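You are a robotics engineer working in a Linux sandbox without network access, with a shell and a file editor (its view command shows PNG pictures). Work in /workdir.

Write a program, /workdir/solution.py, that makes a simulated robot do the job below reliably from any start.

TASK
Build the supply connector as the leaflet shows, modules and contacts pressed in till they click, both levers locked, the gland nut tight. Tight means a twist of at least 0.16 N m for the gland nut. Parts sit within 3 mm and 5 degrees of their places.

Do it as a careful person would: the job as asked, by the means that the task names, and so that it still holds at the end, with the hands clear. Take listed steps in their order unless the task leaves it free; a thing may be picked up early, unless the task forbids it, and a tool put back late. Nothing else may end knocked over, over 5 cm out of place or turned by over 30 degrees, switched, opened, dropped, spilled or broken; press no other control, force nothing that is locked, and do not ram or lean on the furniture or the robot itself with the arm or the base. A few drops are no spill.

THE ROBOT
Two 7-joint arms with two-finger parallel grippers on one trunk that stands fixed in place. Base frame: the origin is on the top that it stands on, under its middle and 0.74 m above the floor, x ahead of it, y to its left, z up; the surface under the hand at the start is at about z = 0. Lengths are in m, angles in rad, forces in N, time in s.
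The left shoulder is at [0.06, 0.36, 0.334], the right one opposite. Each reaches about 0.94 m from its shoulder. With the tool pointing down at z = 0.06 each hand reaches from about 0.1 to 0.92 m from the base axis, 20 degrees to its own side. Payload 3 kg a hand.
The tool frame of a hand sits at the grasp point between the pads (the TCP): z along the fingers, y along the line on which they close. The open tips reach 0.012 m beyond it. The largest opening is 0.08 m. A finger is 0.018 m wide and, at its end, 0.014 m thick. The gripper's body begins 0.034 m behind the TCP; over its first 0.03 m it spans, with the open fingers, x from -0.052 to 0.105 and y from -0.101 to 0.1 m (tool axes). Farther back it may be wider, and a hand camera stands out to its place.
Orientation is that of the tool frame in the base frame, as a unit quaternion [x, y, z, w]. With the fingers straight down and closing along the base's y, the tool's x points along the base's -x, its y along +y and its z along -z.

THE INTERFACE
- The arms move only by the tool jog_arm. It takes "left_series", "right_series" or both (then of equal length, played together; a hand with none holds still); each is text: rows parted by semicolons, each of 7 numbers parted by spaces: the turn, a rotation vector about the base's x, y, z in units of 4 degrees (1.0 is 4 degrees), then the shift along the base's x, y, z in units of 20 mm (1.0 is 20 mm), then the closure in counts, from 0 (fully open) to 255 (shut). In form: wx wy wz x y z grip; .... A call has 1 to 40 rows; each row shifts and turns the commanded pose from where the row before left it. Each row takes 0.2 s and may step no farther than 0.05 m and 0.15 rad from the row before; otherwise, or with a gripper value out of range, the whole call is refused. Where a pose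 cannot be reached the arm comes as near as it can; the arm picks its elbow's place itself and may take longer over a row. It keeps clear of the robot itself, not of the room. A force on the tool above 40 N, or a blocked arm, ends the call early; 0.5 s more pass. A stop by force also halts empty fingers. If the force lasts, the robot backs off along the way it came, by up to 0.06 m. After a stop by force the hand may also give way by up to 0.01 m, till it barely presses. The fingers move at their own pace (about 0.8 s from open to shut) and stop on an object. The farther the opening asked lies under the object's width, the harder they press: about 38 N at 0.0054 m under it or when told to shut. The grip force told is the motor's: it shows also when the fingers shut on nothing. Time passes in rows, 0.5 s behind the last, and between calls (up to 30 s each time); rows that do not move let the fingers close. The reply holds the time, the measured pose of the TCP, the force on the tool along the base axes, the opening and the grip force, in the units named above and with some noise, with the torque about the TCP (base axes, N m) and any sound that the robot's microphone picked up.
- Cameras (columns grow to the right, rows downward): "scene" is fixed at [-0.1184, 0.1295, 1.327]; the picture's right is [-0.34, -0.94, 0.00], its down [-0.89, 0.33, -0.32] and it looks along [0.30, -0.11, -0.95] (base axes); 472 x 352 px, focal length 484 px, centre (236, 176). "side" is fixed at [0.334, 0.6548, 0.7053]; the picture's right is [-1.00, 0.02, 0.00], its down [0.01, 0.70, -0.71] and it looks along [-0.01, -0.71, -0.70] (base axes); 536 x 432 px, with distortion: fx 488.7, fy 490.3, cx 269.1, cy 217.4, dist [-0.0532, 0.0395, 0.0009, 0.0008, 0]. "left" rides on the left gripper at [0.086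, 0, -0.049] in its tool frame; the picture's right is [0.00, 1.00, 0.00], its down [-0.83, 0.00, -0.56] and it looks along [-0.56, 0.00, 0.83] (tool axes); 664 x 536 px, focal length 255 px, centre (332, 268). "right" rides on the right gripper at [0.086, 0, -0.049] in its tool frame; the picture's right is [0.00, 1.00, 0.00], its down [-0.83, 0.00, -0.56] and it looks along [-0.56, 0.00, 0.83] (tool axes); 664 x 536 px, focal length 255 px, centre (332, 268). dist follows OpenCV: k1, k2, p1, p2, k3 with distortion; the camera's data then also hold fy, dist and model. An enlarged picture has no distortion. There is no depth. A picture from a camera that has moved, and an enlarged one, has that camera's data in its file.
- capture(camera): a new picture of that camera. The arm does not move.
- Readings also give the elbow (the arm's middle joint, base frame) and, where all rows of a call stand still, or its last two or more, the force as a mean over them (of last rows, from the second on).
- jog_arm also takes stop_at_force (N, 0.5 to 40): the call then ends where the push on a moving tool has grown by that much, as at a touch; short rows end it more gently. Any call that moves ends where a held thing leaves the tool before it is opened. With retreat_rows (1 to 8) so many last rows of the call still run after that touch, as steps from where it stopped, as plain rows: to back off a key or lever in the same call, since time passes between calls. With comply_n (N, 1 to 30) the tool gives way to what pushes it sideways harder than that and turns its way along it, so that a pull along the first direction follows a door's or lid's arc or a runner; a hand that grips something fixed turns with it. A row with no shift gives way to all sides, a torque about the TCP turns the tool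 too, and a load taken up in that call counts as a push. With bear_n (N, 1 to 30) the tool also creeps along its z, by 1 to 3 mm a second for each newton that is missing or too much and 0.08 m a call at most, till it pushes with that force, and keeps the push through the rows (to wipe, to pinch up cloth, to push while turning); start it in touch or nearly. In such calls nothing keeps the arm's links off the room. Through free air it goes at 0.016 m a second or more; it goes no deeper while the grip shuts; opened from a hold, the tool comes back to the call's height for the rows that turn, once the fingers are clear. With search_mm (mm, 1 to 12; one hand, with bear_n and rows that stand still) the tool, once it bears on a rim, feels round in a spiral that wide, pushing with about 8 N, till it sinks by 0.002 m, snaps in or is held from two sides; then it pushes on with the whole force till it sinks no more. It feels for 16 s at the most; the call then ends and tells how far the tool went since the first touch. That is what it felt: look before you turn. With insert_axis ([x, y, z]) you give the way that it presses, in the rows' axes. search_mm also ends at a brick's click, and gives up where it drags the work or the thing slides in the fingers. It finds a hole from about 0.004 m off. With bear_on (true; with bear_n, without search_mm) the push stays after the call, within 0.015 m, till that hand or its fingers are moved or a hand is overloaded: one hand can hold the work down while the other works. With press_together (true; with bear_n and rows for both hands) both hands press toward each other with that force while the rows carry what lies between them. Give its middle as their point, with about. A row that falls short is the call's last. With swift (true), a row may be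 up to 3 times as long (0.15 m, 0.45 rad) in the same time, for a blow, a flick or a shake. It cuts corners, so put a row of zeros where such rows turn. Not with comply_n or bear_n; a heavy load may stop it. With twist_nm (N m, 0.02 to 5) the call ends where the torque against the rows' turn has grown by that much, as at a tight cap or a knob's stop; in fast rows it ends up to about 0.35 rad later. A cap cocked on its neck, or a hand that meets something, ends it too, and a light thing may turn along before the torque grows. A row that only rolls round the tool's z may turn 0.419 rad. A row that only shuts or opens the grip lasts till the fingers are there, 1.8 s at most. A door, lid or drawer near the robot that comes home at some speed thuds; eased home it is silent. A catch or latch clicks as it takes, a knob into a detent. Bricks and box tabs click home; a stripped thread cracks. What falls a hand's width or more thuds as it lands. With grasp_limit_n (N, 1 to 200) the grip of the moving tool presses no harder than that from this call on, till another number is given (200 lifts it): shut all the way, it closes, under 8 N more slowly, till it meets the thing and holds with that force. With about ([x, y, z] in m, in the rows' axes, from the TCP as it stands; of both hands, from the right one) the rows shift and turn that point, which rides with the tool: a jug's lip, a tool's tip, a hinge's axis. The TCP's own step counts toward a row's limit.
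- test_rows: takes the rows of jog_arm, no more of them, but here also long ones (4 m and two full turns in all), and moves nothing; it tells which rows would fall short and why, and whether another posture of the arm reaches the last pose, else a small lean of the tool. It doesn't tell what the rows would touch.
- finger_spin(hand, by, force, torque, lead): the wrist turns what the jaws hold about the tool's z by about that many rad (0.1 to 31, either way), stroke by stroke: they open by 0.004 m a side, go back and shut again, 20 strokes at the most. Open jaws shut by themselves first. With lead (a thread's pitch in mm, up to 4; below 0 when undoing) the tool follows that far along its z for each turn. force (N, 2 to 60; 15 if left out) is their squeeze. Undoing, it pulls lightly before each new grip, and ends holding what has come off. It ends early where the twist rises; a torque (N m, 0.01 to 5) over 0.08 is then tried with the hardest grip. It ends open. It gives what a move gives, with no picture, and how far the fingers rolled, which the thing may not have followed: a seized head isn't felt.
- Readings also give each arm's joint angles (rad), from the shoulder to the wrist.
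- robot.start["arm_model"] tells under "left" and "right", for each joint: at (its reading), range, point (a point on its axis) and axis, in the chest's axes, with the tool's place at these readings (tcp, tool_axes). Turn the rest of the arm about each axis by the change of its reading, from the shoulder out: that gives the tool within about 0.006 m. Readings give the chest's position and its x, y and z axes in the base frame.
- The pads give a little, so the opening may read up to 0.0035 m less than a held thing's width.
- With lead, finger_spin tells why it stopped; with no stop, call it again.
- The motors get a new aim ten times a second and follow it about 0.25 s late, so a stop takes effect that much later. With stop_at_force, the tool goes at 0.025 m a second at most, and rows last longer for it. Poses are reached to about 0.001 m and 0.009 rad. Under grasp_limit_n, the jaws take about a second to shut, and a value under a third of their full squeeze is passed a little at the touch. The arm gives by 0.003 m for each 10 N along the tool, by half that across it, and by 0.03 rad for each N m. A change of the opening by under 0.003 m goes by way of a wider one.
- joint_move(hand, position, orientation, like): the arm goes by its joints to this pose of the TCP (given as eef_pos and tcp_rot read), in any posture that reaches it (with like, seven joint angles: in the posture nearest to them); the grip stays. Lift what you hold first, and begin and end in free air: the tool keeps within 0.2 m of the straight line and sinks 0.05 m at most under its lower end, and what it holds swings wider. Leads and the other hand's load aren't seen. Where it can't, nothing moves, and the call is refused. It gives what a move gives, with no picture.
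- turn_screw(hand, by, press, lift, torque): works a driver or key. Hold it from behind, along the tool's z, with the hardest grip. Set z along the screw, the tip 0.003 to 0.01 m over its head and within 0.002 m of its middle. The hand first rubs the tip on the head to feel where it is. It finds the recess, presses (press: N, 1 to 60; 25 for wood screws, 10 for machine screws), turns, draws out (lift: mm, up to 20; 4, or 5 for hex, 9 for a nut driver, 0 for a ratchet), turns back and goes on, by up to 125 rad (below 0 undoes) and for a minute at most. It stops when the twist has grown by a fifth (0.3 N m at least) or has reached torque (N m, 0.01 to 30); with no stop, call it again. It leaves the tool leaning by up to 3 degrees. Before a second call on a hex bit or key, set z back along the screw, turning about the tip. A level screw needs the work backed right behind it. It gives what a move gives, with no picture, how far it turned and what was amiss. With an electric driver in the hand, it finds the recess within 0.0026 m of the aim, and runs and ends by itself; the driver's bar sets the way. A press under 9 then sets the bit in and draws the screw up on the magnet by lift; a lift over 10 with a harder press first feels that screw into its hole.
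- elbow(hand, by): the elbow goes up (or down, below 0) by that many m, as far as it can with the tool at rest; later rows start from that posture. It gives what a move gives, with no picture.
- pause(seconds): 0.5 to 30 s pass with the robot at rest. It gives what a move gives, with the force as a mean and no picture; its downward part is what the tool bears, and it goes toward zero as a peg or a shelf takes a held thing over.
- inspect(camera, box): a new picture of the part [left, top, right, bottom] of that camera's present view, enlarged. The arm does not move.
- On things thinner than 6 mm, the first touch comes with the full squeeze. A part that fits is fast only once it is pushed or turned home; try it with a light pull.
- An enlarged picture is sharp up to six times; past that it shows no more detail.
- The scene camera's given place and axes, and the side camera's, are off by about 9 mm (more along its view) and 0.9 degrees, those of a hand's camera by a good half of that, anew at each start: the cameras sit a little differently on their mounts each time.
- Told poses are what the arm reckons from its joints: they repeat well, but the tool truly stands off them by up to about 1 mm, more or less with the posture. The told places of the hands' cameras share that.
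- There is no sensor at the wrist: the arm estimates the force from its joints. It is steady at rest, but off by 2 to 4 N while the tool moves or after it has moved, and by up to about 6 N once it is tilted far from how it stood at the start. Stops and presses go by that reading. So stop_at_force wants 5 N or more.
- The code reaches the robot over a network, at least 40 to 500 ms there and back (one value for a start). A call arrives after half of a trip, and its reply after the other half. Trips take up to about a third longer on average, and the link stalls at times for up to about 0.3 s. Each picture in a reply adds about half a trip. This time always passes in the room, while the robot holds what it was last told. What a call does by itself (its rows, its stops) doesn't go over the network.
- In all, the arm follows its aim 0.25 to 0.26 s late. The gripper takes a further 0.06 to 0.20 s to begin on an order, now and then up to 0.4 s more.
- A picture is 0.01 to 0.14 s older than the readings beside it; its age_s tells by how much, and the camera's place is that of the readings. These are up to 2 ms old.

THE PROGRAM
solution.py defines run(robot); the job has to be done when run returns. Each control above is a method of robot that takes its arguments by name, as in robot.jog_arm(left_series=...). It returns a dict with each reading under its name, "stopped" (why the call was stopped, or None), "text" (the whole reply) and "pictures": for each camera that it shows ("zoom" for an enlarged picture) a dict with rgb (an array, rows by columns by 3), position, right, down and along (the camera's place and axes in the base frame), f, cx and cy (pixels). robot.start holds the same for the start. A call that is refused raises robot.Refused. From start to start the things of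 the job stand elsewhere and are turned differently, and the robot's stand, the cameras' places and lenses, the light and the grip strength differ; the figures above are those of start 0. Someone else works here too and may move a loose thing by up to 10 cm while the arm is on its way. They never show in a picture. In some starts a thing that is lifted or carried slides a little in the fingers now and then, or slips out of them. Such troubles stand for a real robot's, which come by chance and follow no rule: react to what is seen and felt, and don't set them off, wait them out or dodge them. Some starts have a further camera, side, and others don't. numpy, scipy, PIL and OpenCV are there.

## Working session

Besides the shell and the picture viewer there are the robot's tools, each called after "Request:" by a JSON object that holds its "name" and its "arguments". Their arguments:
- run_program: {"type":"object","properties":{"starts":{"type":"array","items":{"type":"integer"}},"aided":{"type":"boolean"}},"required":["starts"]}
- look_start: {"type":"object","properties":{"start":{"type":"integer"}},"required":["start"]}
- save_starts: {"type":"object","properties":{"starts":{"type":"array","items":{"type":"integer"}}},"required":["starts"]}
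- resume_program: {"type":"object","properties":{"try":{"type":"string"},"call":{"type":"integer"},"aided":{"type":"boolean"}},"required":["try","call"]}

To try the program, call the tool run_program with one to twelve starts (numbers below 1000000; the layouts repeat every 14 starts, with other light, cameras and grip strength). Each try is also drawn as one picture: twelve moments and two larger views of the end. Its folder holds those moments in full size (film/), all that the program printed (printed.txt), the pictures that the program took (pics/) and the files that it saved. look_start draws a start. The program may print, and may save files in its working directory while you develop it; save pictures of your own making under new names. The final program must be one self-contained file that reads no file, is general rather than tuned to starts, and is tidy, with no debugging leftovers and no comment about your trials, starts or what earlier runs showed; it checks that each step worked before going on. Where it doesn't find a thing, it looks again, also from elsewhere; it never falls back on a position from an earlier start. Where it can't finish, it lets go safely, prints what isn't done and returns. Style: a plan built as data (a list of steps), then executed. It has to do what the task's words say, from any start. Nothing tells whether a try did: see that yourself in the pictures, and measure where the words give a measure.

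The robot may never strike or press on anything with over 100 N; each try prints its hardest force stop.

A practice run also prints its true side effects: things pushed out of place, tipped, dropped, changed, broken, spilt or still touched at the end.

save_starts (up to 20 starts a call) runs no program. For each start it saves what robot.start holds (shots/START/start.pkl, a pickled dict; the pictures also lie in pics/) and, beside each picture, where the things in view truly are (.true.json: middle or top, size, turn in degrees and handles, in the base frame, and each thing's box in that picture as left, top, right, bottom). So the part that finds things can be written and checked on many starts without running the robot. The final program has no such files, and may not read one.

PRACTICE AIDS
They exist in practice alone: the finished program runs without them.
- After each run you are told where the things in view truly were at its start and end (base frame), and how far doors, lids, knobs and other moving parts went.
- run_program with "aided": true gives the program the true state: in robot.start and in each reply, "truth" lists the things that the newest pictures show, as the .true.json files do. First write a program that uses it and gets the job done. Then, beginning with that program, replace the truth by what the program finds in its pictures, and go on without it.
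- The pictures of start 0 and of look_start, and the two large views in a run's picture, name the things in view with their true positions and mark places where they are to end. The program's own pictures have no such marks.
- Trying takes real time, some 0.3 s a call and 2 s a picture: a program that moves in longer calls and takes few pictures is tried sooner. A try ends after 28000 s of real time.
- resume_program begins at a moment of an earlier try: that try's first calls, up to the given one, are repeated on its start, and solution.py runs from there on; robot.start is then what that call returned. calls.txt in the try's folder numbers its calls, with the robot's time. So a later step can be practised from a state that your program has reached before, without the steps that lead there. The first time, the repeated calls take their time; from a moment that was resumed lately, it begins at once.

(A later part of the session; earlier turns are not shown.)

```bash
cd /workdir && cat src/g_survey.py; cat w/dev.py w/tail.py w/t28.py w/log.sh
```

```text
# ------------------------------------------------------------------ survey

@dataclass
class Sort:
    """What there is of one kind on the bench."""
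    names: tuple
    reach: float = 0.0      # how far from its middle the thing that bears it may be
    tumbles: tuple = ()     # how it may lie, if it doesn't stand
    needed: bool = True


ON_FACE, ON_SIDE, UPSIDE_DOWN = rot(X, 90 * DEG), rot(Y, 90 * DEG), rot(Y, 180 * DEG)
SORTS = {
    "tray": Sort(("tray",), needed=False),
    "hood": Sort(("hood",), 0.04, (ON_SIDE,)),
    "frame": Sort(("frame",), 0.04, (ON_SIDE, UPSIDE_DOWN)),
    "gasket": Sort(("gasket",), 0.06),
    "rest": Sort(("rest",), 0.02, needed=False),
    "rack": Sort(("rack",), needed=False),
    "module": Sort(MODULES, 0.006, (ON_FACE, ON_SIDE)),
    "nut": Sort(("nut",), 0.006, (ON_SIDE, UPSIDE_DOWN)),
    "plug": Sort(("plug",), 0.004, (ON_FACE,)),
    "contact": Sort(("first contact", "second contact"), 0.004, tuple(rot(X, np.array([90, 30, 60, 150, 180]) * DEG))),
}
SUPPORTS = ("housing", "tray", "rack", "rest")
REST_HEIGHT = 10 * MM
# Logarithms of red over green, blue over green and brightness, each less the bench's own.
TINTS = {"beige module": (0, 0.07, 0.05), "blue module": (-0.45, 0.57, -0.35), "black module": (-0.05, 0.23, -1.23),
         "green module": (-0.61, -0.17, -0.46), "orange module": (0.43, -0.51, -0.37), "white module": (-0.03, 0.17, 0.21)}
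SURE, WORTH_A_LOOK, PROVEN = 0.86, 0.58, 0.47


@dataclass
class Sighting:
    pose: Pose
    score: float
    views: list


def missing(cell):
    return [name for sort in SORTS.values() for name in sort.names if sort.needed and name not in cell.things]


def hands_for(point):
    return HANDS if point[1] > 0 else HANDS[::-1]


def take_station(cell, point, eyes):
    """Brings one of the cameras to one of some places; tells which, or None."""
    for hand in hands_for(point):
        try:
            cell.go_and_see(hand, point, eyes)
            return hand
        except Trouble:
            continue
    return None


def find_housing(cell):
    shape = SHAPES["housing"]
    for y, bearing in ((0.01, 45), (-0.1, -45), (0.15, 180), (-0.25, 180)):
        point = np.array([0.27, y, 0])
        hand = take_station(cell, point, eyes_round(point, 0.45, bearing + np.array([-45, 0, 45]), (10, 20)))
        if hand:
            fit = spot_fixture([cell.look(hand)], shape, (0.1, -0.45), (0.45, 0.45), (-0.012, 0, 0.012), 3 * MM)
            DEBUG("housing", show(fit.pose), fit.share)
            if fit.share > 0.45:
                cell.set_housing(Pose(fit.pose.p * [1, 1, 0], fit.pose.R))
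                return
    raise Trouble("the housing is not to be seen")


def housing_in(view, housing, others):
    """Where the housing seems to be in a close view from a camera that is not yet calibrated."""
    middle, ways = housing.pose.p[:2], freedom(np.eye(3) * 7 * MM, [Z * 2 * DEG])
    fits = [spot_fixture([view], housing.shape, middle - 0.04, middle + 0.04, height + np.array([-3, 0, 3]) * MM, 3 * MM)
            for height in np.array([-15, -6, 3, 12]) * MM]
    fits = [fit_shape([view], housing.shape, fit.pose, ways, others, 2 * MM, 2) for fit in fits]
    fits = [fit_shape([view], housing.shape, fit.pose, any_way(3 * MM, 1.5 * DEG), others) for fit in fits]
    return max(fits, key=lambda fit: fit.share).pose


def calibrate(cell, hand):
    """Finds how a camera sits on its hand from four looks at the housing."""
    housing, side = cell.things["housing"], 1 if hand == "right" else -1
    others, views, poses = cell.solids([housing]), [], []
    for yaw, y in ((-60, -0.06), (-50, 0.06), (50, 0.06), (60, -0.06)):
        yaw, point = side * (yaw + 7 * cell.tries), housing.pose([0, side * y, 0.03])
        cell.go_and_see(hand, point, eyes_round(point, 0.21, 180 + yaw + np.array([-20, 0, 20]), (20, 30)),
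                        (yaw + np.array([-20, 0, 20])) * DEG)
        views.append(cell.look(hand, housing.pose(cuboid(70, 145, (0, 50)))))
        poses.append(housing_in(views[-1], housing, others))
    mount, pose, error = fit_mount(views, poses, np.r_[outline(40, 100, 8)[:, 0], outline(23, 77, 48)[:, 0]])
    DEBUG("calib", hand, mount.p * 1e3, turn_of(mount.R) / DEG, show(pose), error * 1e3)
    if error > 1.2 * MM:
        raise Trouble(f"the looks of the {hand} camera at the housing do not agree")
    cell.mounts[hand] = mount
    cell.set_housing(Pose(pose.p * [1, 1, 0], pose.R))


def scan(cell, stations, distance, slants, low, high, tile):
    """Enlarged pictures of the tiles of a patch, from stations that are each a point and a bearing from it."""
    counts = np.ceil(np.subtract(high, low) / tile - 0.1).astype(int)
    size = np.subtract(high, low) / counts
    grid = np.array(list(product(np.linspace(-0.02, 1.02, 7), repeat=2)))
    tiles = [np.concatenate([np.c_[low + (grid + index) * size, np.full(len(grid), z)] for z in (0, 0.04)])
             for index in np.ndindex(*counts)]
    views = []
    for point, bearing in stations:
        hand = take_station(cell, point, eyes_round(point, distance, bearing + np.array([-20, 0, 20]), slants))
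        if hand:
            lens = cell.lens(hand)
            for points in tiles:
                seen = in_sight(lens, points, Solids()) & (unit(lens.pose.p - points)[:, 2] > 0.6)
                if seen.mean() > 0.5:
                    views.append(cell.look(hand, points[seen]))
            if "leaflet" not in cell.things and np.cos(bearing * DEG) < 0:
                views.append(cell.look(hand))
    return views


def search_bench(cell, _, bearings):
    middle = cell.housing.p
    low, high = np.array([-0.035, middle[1] - 0.58]), np.array([middle[0] + 0.29, middle[1] + 0.58])
    stations = [(middle + Y * y, bearings[k]) for side in (-1, 1)
                for y, k in ((0.14 * side, 0), (0.14 * side, 1), (0.42 * side, 1), (0.42 * side, 0))]
    views = scan(cell, stations, 0.42, (15, 23), low, high, 0.29)
    if "leaflet" not in cell.things:
        fit = spot_fixture(views, SHAPES["leaflet"], (0.48, middle[1] - 0.4), (0.75, middle[1] + 0.4), (0,), 4 * MM)
        DEBUG("leaflet", show(fit.pose), fit.share)
        if fit.share > 0.3:
            cell.things["leaflet"] = Thing("leaflet", "leaflet", Pose(fit.pose.p * [1, 1, 0], fit.pose.R), True)
    take_stock(cell, views, low, high)


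def search_round(cell, point, bearings, tile=0.3):
    point = point * [1, 1, 0]
    low, high = point[:2] - 0.15, point[:2] + 0.15
    take_stock(cell, scan(cell, [(point, bearing) for bearing in bearings], 0.3, (18, 28), low, high, tile), low, high)


def search(cell, near=None):
    """Looks for the parts whose places aren't known, first round a point if there is one, and ever more widely."""
    rounds = [(search_round, (180, 90, 0, -90))] * (near is not None) + [
        (search_bench, (180, 0)), (search_round, (135, 45, -45, -135), 0.15), (search_bench, (120, -60))]
    cell.searching = True
    for look, *manner in rounds:
        if missing(cell):
            look(cell, cell.housing.p if near is None else near, *manner)
    cell.searching = False


def take_stock(cell, views, low, high):
    """Finds the missing things in some views of a patch: first on open ground, then among the other things."""
    for thing in list(cell.things.values()):
        if not thing.fitted and has_gone(cell, thing, views):
            del cell.things[thing.name]
    close_ups = []
    for anywhere in (False, True):
        edge_map, forgotten = EdgeMap(views, low, high), []
        for kind, sort in SORTS.items():
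            lacking = sum(name not in cell.things for name in sort.names)
            if not lacking or not missing(cell) or (anywhere and not sort.needed):
                continue
            if not anywhere and sort.reach < 0.01:
                edge_map.forget(clutter(cell, forgotten))
            found = detect(cell, edge_map, views, kind, lacking, anywhere, close_ups)
            for name, sighting in christened(cell, kind, found):
                cell.things[name] = Thing(name, kind, right_way_round(cell, name, kind, sighting))
                DEBUG("FOUND", name, show(cell.things[name].pose), "%.2f" % sighting.score, anywhere)
        if not missing(cell):
            return


def has_gone(cell, thing, views):
    others = cell.solids([thing])
    views = views_of(views, thing.shape, thing.pose, others)
    return len(views) > 2 and weigh(views, thing.shape, thing.pose, on_the_level(2 * MM, 2 * DEG), others).share < 0.3


def clutter(cell, done):
    """Solids round the things whose edges could be taken for a small part's, but for those already done."""
    solids = Solids()
    for thing in cell.things.values():
        if thing.name == "housing" and thing.name not in done:
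            solids += (block(29, 82.6, (0, 47)) + block((-54, -33), 66, (0, 10))).placed(thing.pose)
        elif thing.name not in (*done, "tray", "rack"):
            solids += thing.solids()
    done[:] = cell.things
    return solids


def detect(cell, edge_map, views, kind, count, anywhere, close_ups):
    """Up to so many sightings of a kind. Those that are doubtful or don't stand upright get a closer look."""
    sort, shape, solids = SORTS[kind], SHAPES[kind], cell.solids()
    loose = [thing for thing in cell.things.values() if thing.kind not in SUPPORTS and not thing.fitted]
    floors = edge_map.floors(cell.solids(loose), sum((thing.solids() for thing in loose), FEET + STAND), sort.reach,
                             0.125 if anywhere else 0.013 * sort.needed)
    if kind == "gasket" and 0 in floors:
        floors[REST_HEIGHT] = floors[0]
    ways = on_the_level(3 * MM, min(10 * DEG, 4 * MM / shape.radius))

    def sightings(attitude, number, handicap):
        for score, pose in edge_map.candidates(shape, attitude, floors, number):
            best = views_of(views, shape, pose, solids)
            fit = weigh(best, shape, pose, ways, solids)
            if solids.distance(fit.pose(shape.skin), 0.01).min() > -4 * MM:
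                yield Sighting(fit.pose, score + fit.share - handicap, best)

    def apart(sighting, others):
        return all(shape.solids.placed(other.pose).distance(sighting.pose(shape.skin)).min() > MM for other in others)

    ranking = list(sightings(np.eye(3), count + 2, 0))
    if sum(sighting.score > SURE for sighting in ranking) < count:
        ranking += [sighting for attitude in sort.tumbles for sighting in sightings(attitude, 4, 0.08)]
    found, most = [], len(close_ups) + count + 3
    for sighting in sorted(ranking, key=lambda sighting: -sighting.score):
        if len(found) == count or sighting.score < WORTH_A_LOOK or not apart(sighting, found):
            continue
        DEBUG("  cand", kind, show(sighting.pose), "%.2f" % sighting.score)
        if sighting.score > (SURE if sort.needed else 0.75) and sighting.pose.R[2, 2] > 0.99 and not anywhere:
            found.append(sighting)
        elif sort.needed:
            middle = sighting.pose(shape.middle)
            closer = [views for point, size, views in close_ups if np.linalg.norm(point - middle) + shape.radius < size]
            if not closer and len(close_ups) < most:
                closer = [close_views(cell, shape, sighting.pose)]
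                close_ups.append((middle, shape.radius + 0.012, closer[0]))
            found += [better for better in (examine(views, shape, sighting.pose, solids) for views in closer[:1])
                      if better.score > PROVEN and apart(better, found)]
    return found


def look_alikes(shape, pose):
    """A pose and those in which the same box holds the shape another way round."""
    centre = Pose(shape.middle * Z)
    axes = [X] if shape.symmetry != 1 else [X, Y, Z]
    return [pose] + [pose * centre * Pose(R=rot(axis, np.pi)) * centre.inv() for axis in axes]


def close_views(cell, shape, pose):
    """Close pictures of a thing from three sides; if it lies, two of them show its ends."""
    point, views = pose(shape.middle), []
    lying = abs(pose.R[2, 2]) < 0.9
    bearings = np.arctan2(pose.R[1, 2], pose.R[0, 2]) / DEG + np.array([0, 90, 180]) if lying else (180, 60, -60)
    for bearing in bearings:
        for spread, slants in (((-15, 0, 15), (46,)), ((-40, -20, 0, 20, 40), (25, 36)))[not lying:]:
            hand = take_station(cell, point, eyes_round(point, 0.23 + shape.radius, np.add(bearing, spread), slants))
            if hand:
                views.append(cell.look(hand, point + CORNERS * (shape.radius + 0.012) * [1, 1, 0.5]))
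                break
    return views


def examine(views, shape, pose, solids):
    """Fits a thing, which may also lie askew, to some close pictures."""
    point = pose(shape.middle)
    starts = look_alikes(shape, pose) if shape is not SHAPES["module"] else [pose]
    spin = min(15 * DEG, 6 * MM / shape.radius)
    level = [weigh(views, shape, start, freedom(np.diag([4, 4, 2]) * MM, [Z * spin]), solids) for start in starts]
    starts = [fit.pose.turned(tip * spin, point) for fit in level for tip in (0 * X, X, -X, Y, -Y)]
    askew = [weigh(views, shape, start, any_way(4 * MM, spin), solids) for start in starts]
    level, askew = (max(fits, key=Fit.evidence) for fits in (level, askew))
    fit = askew if askew.share > level.share + 0.05 else level
    DEBUG("    examined", len(views), "level", show(level.pose), "%.2f" % level.share, "askew", show(askew.pose), "%.2f" % askew.share, int(fit.amount))
    return Sighting(fit.pose, fit.share, views)


def christened(cell, kind, sightings):
    """Pairs of a name and a sighting; modules are told apart by colour and by their holes."""
    if kind != "module" or not sightings:
        return zip((name for name in SORTS[kind].names if name not in cell.things), sightings)
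    names = [name for name in MODULES if name not in cell.things or not cell.things[name].fitted]
    solids, costs = cell.solids(), []
    for sighting in sightings:
        points = sighting.pose(np.array(list(product(np.linspace(-15, 15, 9), (-9, -5, 0, 5, 9), np.arange(0, 37, 4)))) * MM)
        ring = polygon(70, 0, 60, sighting.pose.p[:2] / MM)[:, 0]
        ring = ring[(solids + FEET + STAND).distance(ring) > 6 * MM]
        top = points[points[:, 2] > points[:, 2].max() - 1.5 * MM]
        red, green, blue = colour_at(sighting.views, top, solids) - colour_at(sighting.views, ring, solids)
        tint = np.array([red - green, blue - green, (red + green + blue) / 3])
        costs.append([np.linalg.norm((tint - TINTS[name]) * [1, 1, 0.4]) + 0.1 * (name in cell.things)
                      - 0.5 * max(fit.share for fit in ways_round(cell, SHAPES[name], sighting)) for name in names])
        DEBUG("  tint", tint.round(2), np.round(costs[-1], 2))
    return [(names[column], sightings[row]) for row, column in zip(*linear_sum_assignment(costs))]


def ways_round(cell, shape, sighting):
    ways = on_the_level(2 * MM, min(3 * DEG, 2 * MM / shape.radius))
    return [weigh(sighting.views, shape, pose, ways, cell.solids()) for pose in look_alikes(shape, sighting.pose)]


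def right_way_round(cell, name, kind, sighting):
    """The pose of a sighted thing once a module's holes and the frame's red key have been heeded."""
    if kind not in ("module", "frame"):
        return sighting.pose
    shape = SHAPES.get(name, SHAPES[kind])
    if kind == "frame":
        ways = on_the_level(9 * MM, 2 * DEG)
        fits = [weigh(sighting.views, shape, pose, ways, cell.solids()) for pose in look_alikes(shape, sighting.pose)]
        key = np.array(list(product((-15, -10, -5), (67.5, 70), (0, 9, 18)))) * MM
        bonuses = [min(colour_at(sighting.views, fit.pose(key), shape.solids.placed(fit.pose)) @ [1, -1, 0], 0.5) for fit in fits]
    else:
        fits, bonuses = ways_round(cell, shape, sighting), (0, 0)
    merits = [fit.evidence() / max(fits[0].amount, 1) + bonus + 0.12 * (fit.pose.R[2, 2] > 0.9) for fit, bonus in zip(fits, bonuses)]
    DEBUG("  round", name, np.round(merits, 2), np.round(bonuses, 2))
    return fits[int(np.argmax(merits))].pose


# ===== development hooks =====
import pickle, time, traceback, sys
np.set_printoptions(precision=4,suppress=True,linewidth=200)
def short(r): return ' | '.join(l for l in r['text'].split('\n') if not l.startswith(('left_','right_','chest','clock','left joints allow','right joints allow')))
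def show(P): return '%s yaw %.2f tilt %.2f'%(np.round(P.p*1e3,2),np.arctan2(P.R[1,0],P.R[0,0])/DEG,np.arccos(np.clip(P.R[2,2],-1,1))/DEG)
DEBUG=print
DEV=dict(n=0,calls=0,log=open('calls.log','w'),tag='',truth={})
def gaps(cell,h,q):
    c=arm_spheres(link_frames(h,q)); T=tool_frames(h,q); o=HANDS[1-HANDS.index(h)]; oc=arm_spheres(link_frames(o,cell.joints(o)))
    f=lambda a:'%d@%d'%(a.min()*1e3,a.argmin()); out=''
    for nm,S in (('feet',FEET),('stand',STAND)):
        d=S.distance(c)-LINK_RADII
        out+=' %s links %s hand %s'%(nm,[f(d[:,LINK_OF==k].min(1)) for k in range(2,6)],f((S.distance(carried(HAND_SPHERES,*T))-HAND_SPHERES[:,3]).min(1)))
    g=lambda i,j:f(sphere_gap(c[:,LINK_OF==i],LINK_RADII[LINK_OF==i],c[:,LINK_OF==j],LINK_RADII[LINK_OF==j]))
    return out+' other '+f(sphere_gap(c[:,LINK_OF>0],LINK_RADII[LINK_OF>0],oc,LINK_RADII))+' self %s'%{(i,j):g(i,j) for i,j in ((0,5),(0,6),(1,4),(1,5),(1,6),(2,6),(4,6))}+' room '+f(joint_room(q))
_ask=Cell.ask
def ask(self,control,**k):
    DEV['calls']+=1
    h=k.get('hand') or k.get('camera') or ('left' if 'left_series' in k else 'right')
    try: r=_ask(self,control,**k)
    except Exception as e:
        print('EXC',DEV['calls'],control,e,file=DEV['log'],flush=True); DEV['calls']-=1
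        if control=='joint_move': print('EXC from',self.joints(h).tolist(),'to',np.round(k['like'],3).tolist(),gaps(self,h,np.linspace(self.joints(h),k['like'],30)),file=DEV['log'],flush=True)
        raise
    o={a:(len(b.split(';')) if a.endswith('series') else b) for a,b in k.items() if a not in('position','orientation','like','hand','camera')}
    if h in HANDS:
        print(DEV['calls'],'t=%.1f'%r['clock'],control,h,o,'p',np.round(self.tool(h).p*1e3,1),'F',r[h+'_contact_force'],'open %.1f'%(r[h+'_opening']*1e3),'g',r[h+'_grasp_force'],('q %s drift %.2f'%(r[h+'_joint angles'],np.abs(self.joints(h)-k['like']).max()) if control=='joint_move' else ''),'' if control in('inspect','capture') else short(r),file=DEV['log'],flush=True)
    if r.get('truth'): DEV['truth']=r['truth']
    return r
Cell.ask=ask
_look=Cell.look
def look(self,hand,box=None):
    v=_look(self,hand,box); DEV['n']+=1; v.id=DEV['n']
    pic=self.now['pictures'][hand if box is None else 'zoom']
    pickle.dump(dict(png=cv2.imencode('.png',v.rgb)[1],pic={a:b for a,b in pic.items() if a!='rgb'},hand=hand,mount=(self.mounts[hand].p,self.mounts[hand].R),
        blinds=[(p.p,p.R,h,r) for p,h,r in v.blinds.items],tool=(self.tool(hand).p,self.tool(hand).R),opening=self.opening(hand),call=DEV['calls'],truth=self.now.get('truth'),
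        things={n:(t.kind,t.pose.p,t.pose.R,t.fitted) for n,t in self.things.items()},
        load=self.loads[hand] and (self.loads[hand][0].name,self.loads[hand][1].p,self.loads[hand][1].R),caller=[f.name for f in traceback.extract_stack()[-5:-1]]),open('v%03d.pkl'%DEV['n'],'wb'))
    print('     view',DEV['n'],file=DEV['log'],flush=True)
    return v
Cell.look=look
def dump(cell,tag):
    d={k:v for k,v in cell.__dict__.items() if k not in('robot','now')}
    def enc(x):
        if isinstance(x,Pose): return ('Pose',x.p,x.R)
        if isinstance(x,Thing): return ('Thing',{k:enc(v) for k,v in x.__dict__.items()})
        if isinstance(x,dict): return {k:enc(v) for k,v in x.items()}
        if isinstance(x,tuple): return ('tuple',[enc(v) for v in x])
        return x
    pickle.dump((enc(d),DEV['calls'],DEV['n'],{k:v for k,v in cell.now.items() if k!='pictures'},cell.robot.start['pictures']),open(f's{tag}.pkl','wb')); _print('STATE',tag,'call',DEV['calls'])
def restore(robot,path):
    d,DEV['calls'],DEV['n'],now,pics=pickle.load(open(path,'rb'))
    def dec(x):
        if isinstance(x,dict): return {k:dec(v) for k,v in x.items()}
        if isinstance(x,tuple):
            if x[0]=='Pose': return Pose(x[1],x[2])
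            if x[0]=='Thing': return Thing(**dec(x[1]))
            return tuple(dec(v) for v in x[1])
        return x
    robot.start.update({**now,**robot.start,'pictures':pics})
    cell=Cell(robot); cell.__dict__.update(dec(d))
    for h,l in cell.loads.items():
        if l: cell.loads[h]=cell.things[l[0].name],l[1]
    return cell
def from_truth(cell,robot):
    LAY=pickle.load(open('/workdir/w/layouts.pkl','rb'))
    for k,L in LAY.items():
        c=[t['centre'] for t in robot.start['truth'] if t['name']=='connector leaflet'][0]
        a,p,R=L['leaflet']
        if np.linalg.norm((p+R@[.0965,0,0]-c)[:2])<.003: break
    print('layout',k)
    for n,(a,p,R) in L.items():
        n={'contact':'first contact','contact2':'second contact'}.get(n,n); cell.things[n]=Thing(n,a,Pose(p,R),a in('housing','leaflet'))
    cell.searching=False; cell.set_housing(cell.housing)
def checkpoint(cell,step):
    n=[s.title for s in PLAN].index(step.title)
    dump(cell,'%d_%d'%(n,cell.tries)); return 'step %d cpu %d'%(n,time.process_time())
_print=print
def print(*a,**k):
    _print(*a,**k)
    if 'file' not in k and 'real' in DEV and str(a[0]).startswith(('Trouble','Not ','The ','While','Putting')): _print(*[str(x)[:150] for x in a],file=DEV['real'])
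DEBUG=_print


_run=run
def run(robot):
    real=sys.stdout; sys.stdout=DEV['log']
    DEV['real']=real
    try: _run(robot); print('END',file=DEV['log'])
    except Exception as e:
        traceback.print_exc(file=DEV['log']); print('CRASH',repr(e)[:200],file=real)
    finally:
        DEV['log'].flush(); sys.stdout=real
from dbg import *
def ex(r): return [n for n in range(1,count(r)+1) if 'examine' in pickle.load(open(f'{run_dir(r)}/v{n:03d}.pkl','rb'))['caller']]
def state(r,tag): return {n:Thing(n,t[1]['kind'],Pose(*t[1]['pose'][1:])) for n,t in pickle.load(open(run_dir(r)+'/s%s.pkl'%tag,'rb'))[0]['things'].items()}
if __name__=='__main__':
  ims=[]
  for r,name,P in (('035_start49','contact',Pose(np.array([328.46,-195.12,15.69])*MM,rot(Z,-84.47*DEG)@ON_FACE)),('035_start51','second contact',None),('035_start48','beige module',None),('035_start52','blue module',None)):
    T=state(r,'sur'); S=SHAPES.get(name,SHAPES['contact']); P=P or T[name].pose
    for n in ex(r)[:3]:
        v=load(r,n); f=fit_shape([v],S,P,freedom(v.pose.R.T[:2]*MM)); c=v.project(f.pose(S.middle)).astype(int); c=np.clip(c,190,v.size-190)
        ims.append(label(overlay(v,[(S,f.pose)])[c[1]-190:c[1]+190,c[0]-190:c[0]+190],'%.2f'%f.share))
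  grid(ims,6,.7)
#!/bin/bash
# log.sh RUN [from-pattern]: the program's own lines
f=$(ls -d /workdir/runs/$1* | tail -1)/calls.log
sed -n "/${2:-.}/,\$p" $f | grep -v '^[0-9]\|^     view\|^STATE\|^  cand\|^  tint\|^  round\|^FOUND' | cut -c1-${W:-190}
```

```bash
cd /workdir && cat src/d_sight.py src/g_find.py; grep -n -i "stop" runs/036*/calls.log | cut -c1-300 | head
```

```text
# ------------------------------------------------------------------- sight

class View:
    """A picture with the pose of its camera (axes: right, down, along) and what hides parts of it."""

    def __init__(self, picture, mount=None, blinds=None):
        axes = np.array([picture[key] for key in ("right", "down", "along")], float).T
        self.told = Pose(picture["position"], Rotation.from_matrix(axes).as_matrix())
        self.pose = self.told * (mount or Pose())
        self.rgb = np.ascontiguousarray(picture["rgb"])
        self.f, self.centre = picture["f"], np.array([picture["cx"], picture["cy"]]) - 0.5
        self.size = np.array(self.rgb.shape[1::-1])
        self.blinds = blinds or Solids()
        self.levels = {}

    def project(self, points):
        local = (np.asarray(points) - self.pose.p) @ self.pose.R
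        return local[..., :2] / np.maximum(local[..., 2:], 1e-3) * self.f + self.centre

    def rays(self, pixels):
        flat = (np.asarray(pixels, float) - self.centre) / self.f
        return np.concatenate([flat, np.ones_like(flat[..., :1])], -1) @ self.pose.R.T

    def holds(self, points, border=2):
        pixels = self.project(points)
        return ((pixels >= border) & (pixels < self.size - 1 - border)).all(-1)

    def pixel_size(self, point):
        return max((point - self.pose.p) @ self.pose.R[:, 2], 0.02) / self.f

    def sample(self, pixels, level=0):
        """Colours at an array of pixels, from the picture shrunk to a half so many times."""
        if level not in self.levels:
            image = cv2.GaussianBlur(self.rgb, (0, 0), 0.6)
            for _ in range(level):
                image = cv2.pyrDown(image)
            self.levels[level] = image.astype(np.float32)
        if not pixels.size:
            return np.zeros(pixels.shape[:-1] + (3,))
        grid = (pixels.reshape(len(pixels), -1, 2) / 2 ** level).astype(np.float32)
        colours = cv2.remap(self.levels[level], grid, None, cv2.INTER_LINEAR, borderMode=cv2.BORDER_REPLICATE)
        return colours.reshape(pixels.shape[:-1] + (3,))


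class Marks:
    """Short pieces of a shape's edges in one view, each with the picture's edges beside it.

    Offsets across a piece count in steps of `step` pixels. `slope` tells how far
    each piece moves when the shape shifts (three numbers) and turns about its middle (three more).
    """
    STEPS = 12
    FINEST = 0.18 * MM

    def __init__(self, view, shape, pose, others, reach):
        middle = pose(shape.middle)
        pixel = view.pixel_size(middle)
        least = max(1.0, self.FINEST / pixel)
        self.step = max(least, reach / pixel / (self.STEPS - 2))
        self.coarseness = self.step / least
        lines = pose(shape.lines(pose.inv()(view.pose.p)))
        lengths = np.linalg.norm(np.diff(view.project(lines), axis=1)[:, 0], axis=1) * (
            ((lines - view.pose.p) @ view.pose.R[:, 2]).min(1) > 0.01)
        piece = np.clip(shape.radius / pixel / 8, 4 * self.step, 12 * self.step)
        counts = np.minimum(np.ceil(lengths / piece), 60).astype(int)
        self.line = np.repeat(np.arange(len(lines)), counts)
        share = (np.arange(counts.sum()) - (np.cumsum(counts) - counts)[self.line] + 0.5) / counts[self.line]
        span = (lines[:, 1] - lines[:, 0])[self.line]
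        points = lines[self.line, 0] + span * share[:, None]
        screens = shape.solids.placed(pose) + (others + view.blinds).near_line(view.pose.p, middle, shape.radius)
        seen = view.holds(points, 3 * self.step)
        self.total = max(len(points), 1)
        seen[seen] = ~screens.hide(points[seen] + unit(view.pose.p - points[seen]) * 1.5 * MM, view.pose.p)
        self.line, self.points, span = self.line[seen], points[seen], (span / counts[self.line, None])[seen]
        self.pixels = view.project(self.points)
        along = view.project(self.points + span / 2) - view.project(self.points - span / 2)
        self.weight = np.minimum(np.linalg.norm(along, axis=1) / piece, 1)
        self.across = unit(along)[:, ::-1] * [1, -1]
        local = (self.points - view.pose.p) @ view.pose.R
        outward = np.c_[self.across, -(self.across * local[:, :2]).sum(1) / local[:, 2]]
        push = outward * view.f / self.step / local[:, 2:] @ view.pose.R.T
        self.slope = np.c_[push, np.cross(self.points - middle, push)]
        self.strength, self.offset = self.edges_beside(view, along)

    def edges_beside(self, view, along):
        """Strength (0 to 1) and exact offset of the edge at each step across each piece."""
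        offsets = np.arange(-self.STEPS - 2, self.STEPS + 3)
        grid = (self.pixels[:, None, None] + np.linspace(-0.4, 0.4, 7)[:, None, None] * along[:, None, None]
                + offsets[:, None] * self.step * self.across[:, None, None])
        colours = view.sample(grid, int(np.log2(self.step) + 0.3))
        change = (colours[:, :, 2:] - colours[:, :, :-2]) / (colours[:, :, 1:-1].mean((1, 3), keepdims=True) + 40)
        contrast = np.linalg.norm(change.mean(1), axis=2)
        doubt = np.linalg.norm(change.std(1), axis=2)[:, 1:-1] + 0.02
        before, peak, after = contrast[:, :-2], contrast[:, 1:-1], contrast[:, 2:]
        strength = (peak > before) * (peak >= after) * peak ** 2 / (peak ** 2 + (1.5 * doubt) ** 2)
        shift = 0.5 * (after - before) / np.maximum(2 * peak - before - after, 1e-6)
        return strength, offsets[2:-2] + np.clip(shift, -0.5, 0.5)


class Match:
    """The marks of several views as functions of a few common unknowns, each of the order of one."""

    def __init__(self, marks, freedoms):
        self.slope = np.concatenate([m.slope @ freedom for m, freedom in zip(marks, freedoms)])
        self.strength, self.offset, self.weight = (
            np.concatenate([getattr(m, key) for m in marks]) for key in ("strength", "offset", "weight"))

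    def nearness(self, moved, blur):
        return self.strength * np.exp(-0.5 * ((self.offset - moved[:, None]) / blur) ** 2)

    def support(self, values, blur=0.8):
        """For each mark, how well an edge of the picture lies on it (0 to 1)."""
        return self.nearness(self.slope @ values, blur).max(1)

    def search(self, count):
        """Some of many values spread over the whole range that suit the pictures best."""
        steps = np.arange(-Marks.STEPS - 1, Marks.STEPS + 1.1, 0.5)
        table = np.stack([self.nearness(np.full(len(self.weight), s), 1.0).max(1) for s in steps], 1)
        table = (table * self.weight[:, None]).astype(np.float32)
        values = np.random.default_rng(0).uniform(-1, 1, (1000 * self.slope.shape[1], self.slope.shape[1]))
        values[0] = 0
        columns = np.clip(values @ self.slope.T * 2 + len(steps) / 2, 0, len(steps) - 1).astype(int)
        scores = table[np.arange(len(table)), columns].sum(1)
        return values[np.argsort(-scores)[:count]]

    def refine(self, values, blurs=(1.5, 1.2, 1.0, 0.8, 0.7, 0.7)):
        for blur in blurs:
            near = self.nearness(self.slope @ values, blur) ** 2
            aim = (near * self.offset).sum(1) / (near.sum(1) + 1e-12)
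            weight = self.weight * near.sum(1) / (near.sum(1) + 0.05) / blur ** 2
            normal = self.slope.T @ (self.slope * weight[:, None]) + np.eye(len(values))
            values = np.linalg.solve(normal, self.slope.T @ (weight * aim))
        return values

    def best(self, count):
        """The best values that differ from each other, at most so many."""
        found = sorted(map(self.refine, self.search(4 * count)), key=lambda values: -self.support(values) @ self.weight)
        kept = []
        for values in found:
            if all(np.abs(self.slope @ (values - other)).mean() > 0.5 for other in kept):
                kept.append(values)
        return kept[:count]


def freedom(shifts=(), turns=()):
    """The ways in which a part may be off: shifts and turns as vectors, each as long as its range."""
    return np.array([[*shift, 0, 0, 0] for shift in shifts] + [[0, 0, 0, *axis] for axis in turns]).T


def on_the_level(reach, yaw):
    return freedom([X * reach, Y * reach], [Z * yaw])


def moved(pose, shape, twist):
    return pose.turned(twist[3:], pose(shape.middle)).shifted(twist[:3])


@dataclass
class Fit:
    pose: Pose
    share: float        # of the edges that should show, how much does
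    amount: float       # how many pieces of edge should show

    def evidence(self):
        """How many more pieces of edge show than would by chance."""
        return (self.share - 0.3) * self.amount


def fit_shape(views, shape, pose, ways, others=Solids(), finest=0.0, guesses=1):
    """Moves a shape in the given ways until its edges lie on those of the pictures, from coarse to fine."""
    reach = 1.2 * np.linalg.norm(np.r_[ways[:3], ways[3:] * shape.radius], axis=0).max()
    marks = [Marks(view, shape, pose, others, reach) for view in views]
    if sum(m.weight.sum() for m in marks) < 2:
        return Fit(pose, 0.0, 0.0)
    match = Match(marks, [ways] * len(marks))
    coarseness = max(m.coarseness for m in marks)
    if guesses:
        fits = [fit_shape(views, shape, moved(pose, shape, ways @ values), ways / 3, others, finest, int(coarseness > 3))
                for values in match.best(guesses)]
        return max(fits, key=lambda fit: fit.share)
    values = match.refine(np.zeros(ways.shape[1]))
    pose = moved(pose, shape, ways @ values)
    if coarseness > 1 and reach > finest:
        return fit_shape(views, shape, pose, ways / 3, others, finest, 0)
    return Fit(pose, match.support(values) @ match.weight / match.weight.sum(), match.weight.sum())


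def any_way(reach, angle):
    return freedom(np.eye(3) * reach, np.eye(3) * angle)


def fit_mount(views, poses, points):
    """How a camera sits on its hand and where a level thing stands, from where it seems to be in some views."""
    seen = [view.project(pose(points)) for view, pose in zip(views, poses)]
    spread = np.r_[4 * MM, 4 * MM, 8 * MM, [0.5 * DEG] * 3, 0.02, 0.02, 0.7 * MM, 0.1]

    def unpacked(values):
        shift, angles, place, yaw = np.split(values * spread, (3, 6, 9))
        heading = np.arctan2(*poses[0].R[1::-1, 0])
        return Pose(shift, turn(angles)), Pose(poses[0].p * [1, 1, 0] + place, rot(Z, heading + yaw[0]))

    def errors(values):
        mount, pose = unpacked(values)
        for view in views:
            view.pose = view.told * mount
        return np.concatenate([values] + [(view.project(pose(points)) - pixels).ravel()
                                          * view.pixel_size(pose.p) / (0.3 * MM) for view, pixels in zip(views, seen)])

    values = least_squares(errors, np.zeros(len(spread))).x
    return *unpacked(values), np.abs(errors(values)[len(spread):]).max() * 0.3 * MM


# ---------------------------------------------------------- finding things

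CORNERS = np.array(list(product((-1, 1), repeat=3)))


def edge_points(view):
    """Rays through the edges of a picture, each with a second ray one pixel along the edge, and their strengths."""
    image = cv2.GaussianBlur(np.log(view.rgb.astype(np.float32) + 40), (0, 0), 1.1)
    dx, dy = (cv2.Sobel(image, cv2.CV_32F, *order) / 8 for order in ((1, 0), (0, 1)))
    channel = np.hypot(dx, dy).argmax(2)[..., None]
    dx, dy = (np.take_along_axis(change, channel, 2)[..., 0] for change in (dx, dy))
    faint = max(3 * np.median(np.hypot(dx, dy)), 0.008)
    rows, columns = np.nonzero(cv2.Canny(*((change * 20 / faint).astype(np.int16) for change in (dx, dy)), 16, 30,
                                         L2gradient=True))
    pixels, along = np.c_[columns, rows], np.c_[-dy[rows, columns], dx[rows, columns]]
    contrast = (along ** 2).sum(1)
    rays = view.rays(pixels)
    keep = rays[:, 2] < -0.3 * np.linalg.norm(rays, axis=1)
    tiles, tile_of = np.unique(pixels[keep] // 6, axis=0, return_inverse=True)
    through = view.rays(tiles * 6 + 2.5)
    ends = view.pose.p + through * (0.02 - view.pose.p[2]) / through[:, 2:]
    keep[keep] = ~view.blinds.hide(ends, view.pose.p)[tile_of.ravel()]
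    step = along / np.abs(along).max(1, keepdims=True)
    return rays[keep], view.rays(pixels + step)[keep], (contrast / (contrast + (1.5 * faint) ** 2))[keep]


class EdgeMap:
    """For a patch of the bench: how many of some views see a level edge, by height, direction and place."""
    DIRECTIONS = 12
    BORDER = 120    # cells round the patch
    RIM = 18        # cells by which a shape is tried beside a place

    def __init__(self, views, low, high, grain=1.5 * MM):
        self.grain, self.rise = grain, grain * 4 / 3
        self.low = np.array(low) - self.BORDER * grain
        self.size = np.ceil(np.subtract(high, low) / grain).astype(int) + 2 * self.BORDER
        coarse = np.mgrid[:self.size[0]:6, :self.size[1]:6].transpose(1, 2, 0) + 2.5
        places = np.dstack([self.low + coarse * grain, np.full(coarse.shape[:2], 0.02)]).reshape(-1, 3)
        cover, edges = np.zeros(len(places)), []
        for view in views:
            seen = view.holds(places) & (unit(view.pose.p - places)[:, 2] > 0.3)
            seen[seen] = ~view.blinds.hide(places[seen], view.pose.p)
            cover += seen
            rays, next_rays, strength = edge_points(view)
            slope = rays[:, :2] / rays[:, 2:]
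            step = next_rays[:, :2] / next_rays[:, 2:] - slope
            edges.append(np.c_[np.tile(view.pose.p, (len(rays), 1)), slope, step, strength])
        self.edges = np.concatenate(edges)
        cover = cv2.resize(cover.reshape(coarse.shape[:2]), None, fx=6, fy=6)[:self.size[0], :self.size[1]]
        self.cover = cover.astype(np.float32) + 0.1 * min(len(views), 5)
        self.layers = {}

    def forget(self, solids):
        """Drops the edges that are seen on some solids."""
        for eye in np.unique(self.edges[:, :3], axis=0):
            rows = np.flatnonzero((self.edges[:, :3] == eye).all(1))
            ends = np.c_[eye[:2] - self.edges[rows, 3:5] * eye[2], np.zeros(len(rows))]
            ends, end_of = np.unique(np.round(ends / MM) @ [1, 1j, 0], return_inverse=True)
            covered = solids.hide(np.c_[ends.real, ends.imag, 0 * ends.real] * MM, eye, -1.5 * MM)
            self.edges[rows[covered[end_of]], 7] = 0
        self.edges, self.layers = self.edges[self.edges[:, 7] > 0], {}

    def layer(self, number):
        if number not in self.layers:
            eye, slope, step, strength = np.split(self.edges, (3, 5, 7), axis=1)
            drop = number * self.rise - eye[:, 2:]
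            cells = np.round((eye[:, :2] + slope * drop - self.low) / self.grain).astype(int)
            inside = ((cells >= 0) & (cells < self.size)).all(1)
            weight = (strength[:, 0] * np.linalg.norm(step * drop, axis=1) / self.grain)[inside]
            direction = np.arctan2(step[inside, 1], step[inside, 0]) / np.pi * self.DIRECTIONS
            votes = np.zeros((self.DIRECTIONS, *self.size), np.float32)
            for offset in (-1, 0, 1):
                nearest = np.round(direction).astype(int) + offset
                share = np.minimum(weight, 1) * np.clip(1.5 - np.abs(direction - nearest), 0, 1)
                places = np.ravel_multi_index((nearest % self.DIRECTIONS, *cells[inside].T), votes.shape)
                np.add.at(votes.ravel(), places, share.astype(np.float32))
            blurred = np.array([cv2.GaussianBlur(plane, (0, 0), 0.7) for plane in votes]) / self.cover
            self.layers[number] = (np.sqrt(np.minimum(1.75 * blurred, 1)) * 255).astype(np.uint8)
        return self.layers[number]

    def scores(self, points, directions, window):
        """How well some pieces of edge, given as from the bench's origin, suit each place in a window of cells."""
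        total = np.zeros([side.stop - side.start for side in window], np.uint16)
        corners = np.round(points[:, :2] / self.grain).astype(int) + [side.start for side in window]
        planes = np.round(directions / np.pi * self.DIRECTIONS).astype(int) % self.DIRECTIONS
        for (i, j), layer, plane in zip(corners.tolist(), np.round(points[:, 2] / self.rise).tolist(), planes):
            total += self.layer(layer)[plane, i:i + total.shape[0], j:j + total.shape[1]]
        return total * np.float32(1 / 255 / len(points))

    def relief(self, solids):
        """The height of some solids at each place of the patch, in layers; -1 outside it."""
        relief = np.zeros(self.size, np.int32)
        hulls = [pose((polygon(1 / MM, 0, 12)[:, :1] + [Z, -Z] if is_round else CORNERS).reshape(-1, 3) * half)
                 for pose, half, is_round in solids.items]
        for hull in sorted(hulls, key=lambda hull: hull[:, 2].max()):
            cells = np.round((hull[:, :2] - self.low) / self.grain).astype(np.int32)[:, ::-1]
            if hull[:, 2].min() < 0.08:
                cv2.fillConvexPoly(relief, cv2.convexHull(cells.copy()), round(hull[:, 2].max() / self.rise))
        return np.pad(relief[self.BORDER:-self.BORDER, self.BORDER:-self.BORDER], self.BORDER, constant_values=-1)

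    def floors(self, supports=Solids(), others=Solids(), reach=0.0, highest=0.0):
        """For each height that a thing may rest at, the cells that are within reach of such a floor."""
        relief, floors = self.relief(supports), {}
        free = self.relief(others) == 0
        for level in np.unique(relief[(relief >= 0) & (relief * self.rise <= highest)]):
            allowed = free & (ndimage.maximum_filter(relief == level, 2 * round(reach / self.grain) + 1))
            if allowed.sum() > 30:
                floors[level * self.rise] = allowed
        return floors

    def candidates(self, shape, attitude, floors, count, sweep=np.pi):
        """The best places for a shape in an attitude, turned about the vertical by up to a sweep, with their scores.

        A place counts less if the shape fits beside it too, as it does along some longer edge.
        """
        best, which, poses = np.zeros(self.size, np.float32), np.zeros(self.size, int), []
        points, directions = seen_from_above(shape, resting(shape, attitude))
        if abs(attitude[2, 2]) > 0.99:
            sweep = min(sweep, np.pi / (shape.symmetry or 1000))
        yaws = np.linspace(-sweep, sweep, int(np.ceil(sweep * shape.radius / (1.2 * self.grain))), endpoint=False)
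        aside = np.minimum(0.7 * np.ptp(points, axis=0) / self.grain, self.RIM - 1)[:2, None] * [X, Y]
        for height, allowed in floors.items():
            window = ndimage.find_objects(allowed.astype(np.uint8))[0]
            wider = tuple(slice(side.start - self.RIM, side.stop + self.RIM) for side in window)
            start = resting(shape, attitude, height)
            for yaw in yaws:
                scores = self.scores(points @ rot(Z, yaw).T + height * Z, directions + yaw, wider)
                shifts = np.round(np.r_[[0 * X], aside, -aside] @ rot(Z, yaw).T).astype(int) + self.RIM
                own, *beside = (scores[i:i + len(scores) - 2 * self.RIM, j:j + scores.shape[1] - 2 * self.RIM]
                                for i, j, _ in shifts)
                scores = (own - 0.6 * np.maximum.reduce(beside)) * allowed[window]
                np.copyto(which[window], len(poses), where=scores > best[window])
                np.maximum(best[window], scores, out=best[window])
                poses.append(Pose(R=rot(Z, yaw)) * start)
        peaks = np.argwhere((best == ndimage.maximum_filter(best, 9)) & (best > 0))
        peaks = peaks[np.argsort(-best[tuple(peaks.T)])[:count]]
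        return [(best[i, j], poses[which[i, j]].shifted([*self.low + np.array([i, j]) * self.grain, 0]))
                for i, j in peaks]


def seen_from_above(shape, pose, count=70):
    """Evenly spread points on those edges of a shape that show from above, and the directions of the edges there."""
    lines = pose(shape.lines(pose.inv()(10 * Z)))
    span = lines[:, 1] - lines[:, 0]
    reach = np.cumsum(np.hypot(span[:, 0], span[:, 1]))
    marks = (np.arange(8 * count) + 0.5) * reach[-1] / (8 * count)
    line = np.searchsorted(reach, marks)
    points = lines[line, 1] - span[line] * ((reach[line] - marks) / np.hypot(*span[line, :2].T))[:, None]
    solids = shape.solids.placed(pose)
    hidden = sum(solids.hide(points + unit(eye) * 1.5 * MM, eye) for eye in CORNERS[1::2] * [3, 3, 10])
    shown = np.flatnonzero(hidden < 3)
    shown = shown[np.linspace(0, len(shown) - 1, min(count, int(reach[-1] / (2 * MM)))).astype(int)]
    return points[shown], np.arctan2(span[line[shown], 1], span[line[shown], 0])


def resting(shape, R, height=0.0):
    """The pose of a shape that is turned so, with its middle over the origin and its lowest point at a height."""
    middle = R @ shape.middle
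    return Pose([-middle[0], -middle[1], height - shape.solids.placed(Pose(R=R)).lowest()], R)


def in_sight(view, points, solids):
    """Which of some points, close together, a view shows."""
    seen, middle = view.holds(points, 6), points.mean(0)
    if seen.any():
        screens = (solids + view.blinds).near_line(view.pose.p, middle, np.linalg.norm(points - middle, axis=1).max())
        seen &= ~screens.hide(points + unit(view.pose.p - points) * 2 * MM, view.pose.p)
    return seen


def views_of(views, shape, pose, solids, count=6):
    """The views that show most of a shape, one from each place."""
    points, ranking = pose(shape.skin[::len(shape.skin) // 20 + 1]), {}
    for view in views:
        share = in_sight(view, points, solids).mean()
        worth, place = share ** 2 / view.pixel_size(points.mean(0)), tuple(np.round(view.pose.p / 0.02))
        if share > 0.3 and worth > ranking.get(place, (0,))[0]:
            ranking[place] = worth, view
    return [view for _, view in sorted(ranking.values(), key=lambda entry: -entry[0])[:count]]


def colour_at(views, points, solids):
    """The middling colour of some points, as logarithms of red, green and blue."""
    colours = [view.sample(view.project(points[in_sight(view, points, solids)])) for view in views]
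    return np.log(np.median(np.concatenate(colours + [np.full((1, 3), 128)]), axis=0) + 5)


def weigh(views, shape, pose, ways, others):
    """Fits a shape to some views at once, then judges it in each by itself, as every camera is a little off."""
    pose = fit_shape(views, shape, pose, ways, others, 3 * MM, 2).pose
    fits = [fit_shape([view], shape, pose, freedom(view.pose.R.T[:2] * MM), others) for view in views]
    amount = sum(fit.amount for fit in fits)
    return Fit(pose, sum(fit.share * fit.amount for fit in fits) / (amount + 10), amount)


def spot_fixture(views, shape, low, high, heights, grain):
    """The best fit of a large thing that faces the robot somewhere in a patch."""
    edge_map = EdgeMap(views, low, high, grain)
    floors = dict.fromkeys(heights, edge_map.floors()[0])
    ways = freedom([X * 3 * grain, Y * 3 * grain, Z * grain * (len(heights) > 1)], [Z * 3 * DEG])
    fits = [(score, fit_shape(views_of(views, shape, pose, Solids()), shape, pose, ways, finest=grain, guesses=2))
            for score, pose in edge_map.candidates(shape, np.eye(3), floors, 3, 35 * DEG)]
    return max(fits, key=lambda entry: entry[0] + entry[1].share, default=(0, Fit(Pose(), 0, 0)))[1]
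198:86 t=131.3 jog_arm left {'left_series': 10, 'stop_at_force': 8} p [395.9 -13.2  23.9] F [0.2, -0.3, 0.6] open 55.1 g 0.2  
223:100 t=150.0 jog_arm left {'left_series': 10, 'stop_at_force': 10} p [254.7 -79.8  63.8] F [0.1, -0.6, 0.7] open 38.0 g 32.8  stopped in row 8 (left hand): the force on the tool changed by as much as was asked; the commanded pose now lies on the row's line, as far along as the tool got
269:122 t=183.6 jog_arm left {'left_series': 10, 'stop_at_force': 8} p [457.8 157.1  30.4] F [0.0, 0.1, 1.9] open 46.0 g 0.1  
292:134 t=197.8 jog_arm left {'left_series': 11, 'stop_at_force': 10} p [255.3 -31.6  77.2] F [-0.3, 0.7, 1.8] open 29.4 g 32.9  stopped in row 11 (left hand): the force on the tool changed by as much as was asked; the commanded pose now lies on the row's line, as far along as the tool got
307:143 t=209.7 jog_arm left {'left_series': 10, 'stop_at_force': 6} p [256.1 -30.2  95.1] F [-0.1, 0.6, 2.3] open 0.0 g 23.2  stopped in row 9 (left hand): the force on the tool changed by as much as was asked; the commanded pose now lies on the row's line, as far along as the tool got
325:152 t=227.2 jog_arm left {'left_series': 10, 'stop_at_force': 8} p [282.5 396.3  30.7] F [-1.3, 0.3, 1.2] open 46.3 g 0.1  
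354:168 t=250.0 jog_arm left {'left_series': 13, 'stop_at_force': 10} p [255.6 -51.   78.1] F [-1.3, 0.0, 2.2] open 29.4 g 32.5  stopped in row 10 (left hand): the force on the tool changed by as much as was asked; the commanded pose now lies on the row's line, as far along as the tool got
377:181 t=272.4 jog_arm right {'right_series': 10, 'stop_at_force': 8} p [296.  175.1  35.2] F [0.4, -0.8, 0.6] open 46.0 g 0.0  
399:192 t=286.1 jog_arm right {'right_series': 13, 'stop_at_force': 10} p [256.2 -70.2  77.5] F [-0.8, -1.2, -0.4] open 29.9 g 33.0  stopped in row 10 (right hand): the force on the tool changed by as much as was asked; the commanded pose now lies on the row's line, as far along as the tool got
422:205 t=311.0 jog_arm left {'left_series': 10, 'stop_at_force': 8} p [427.6  86.6  31.3] F [0.2, 0.1, 1.9] open 46.3 g 0.0  
```

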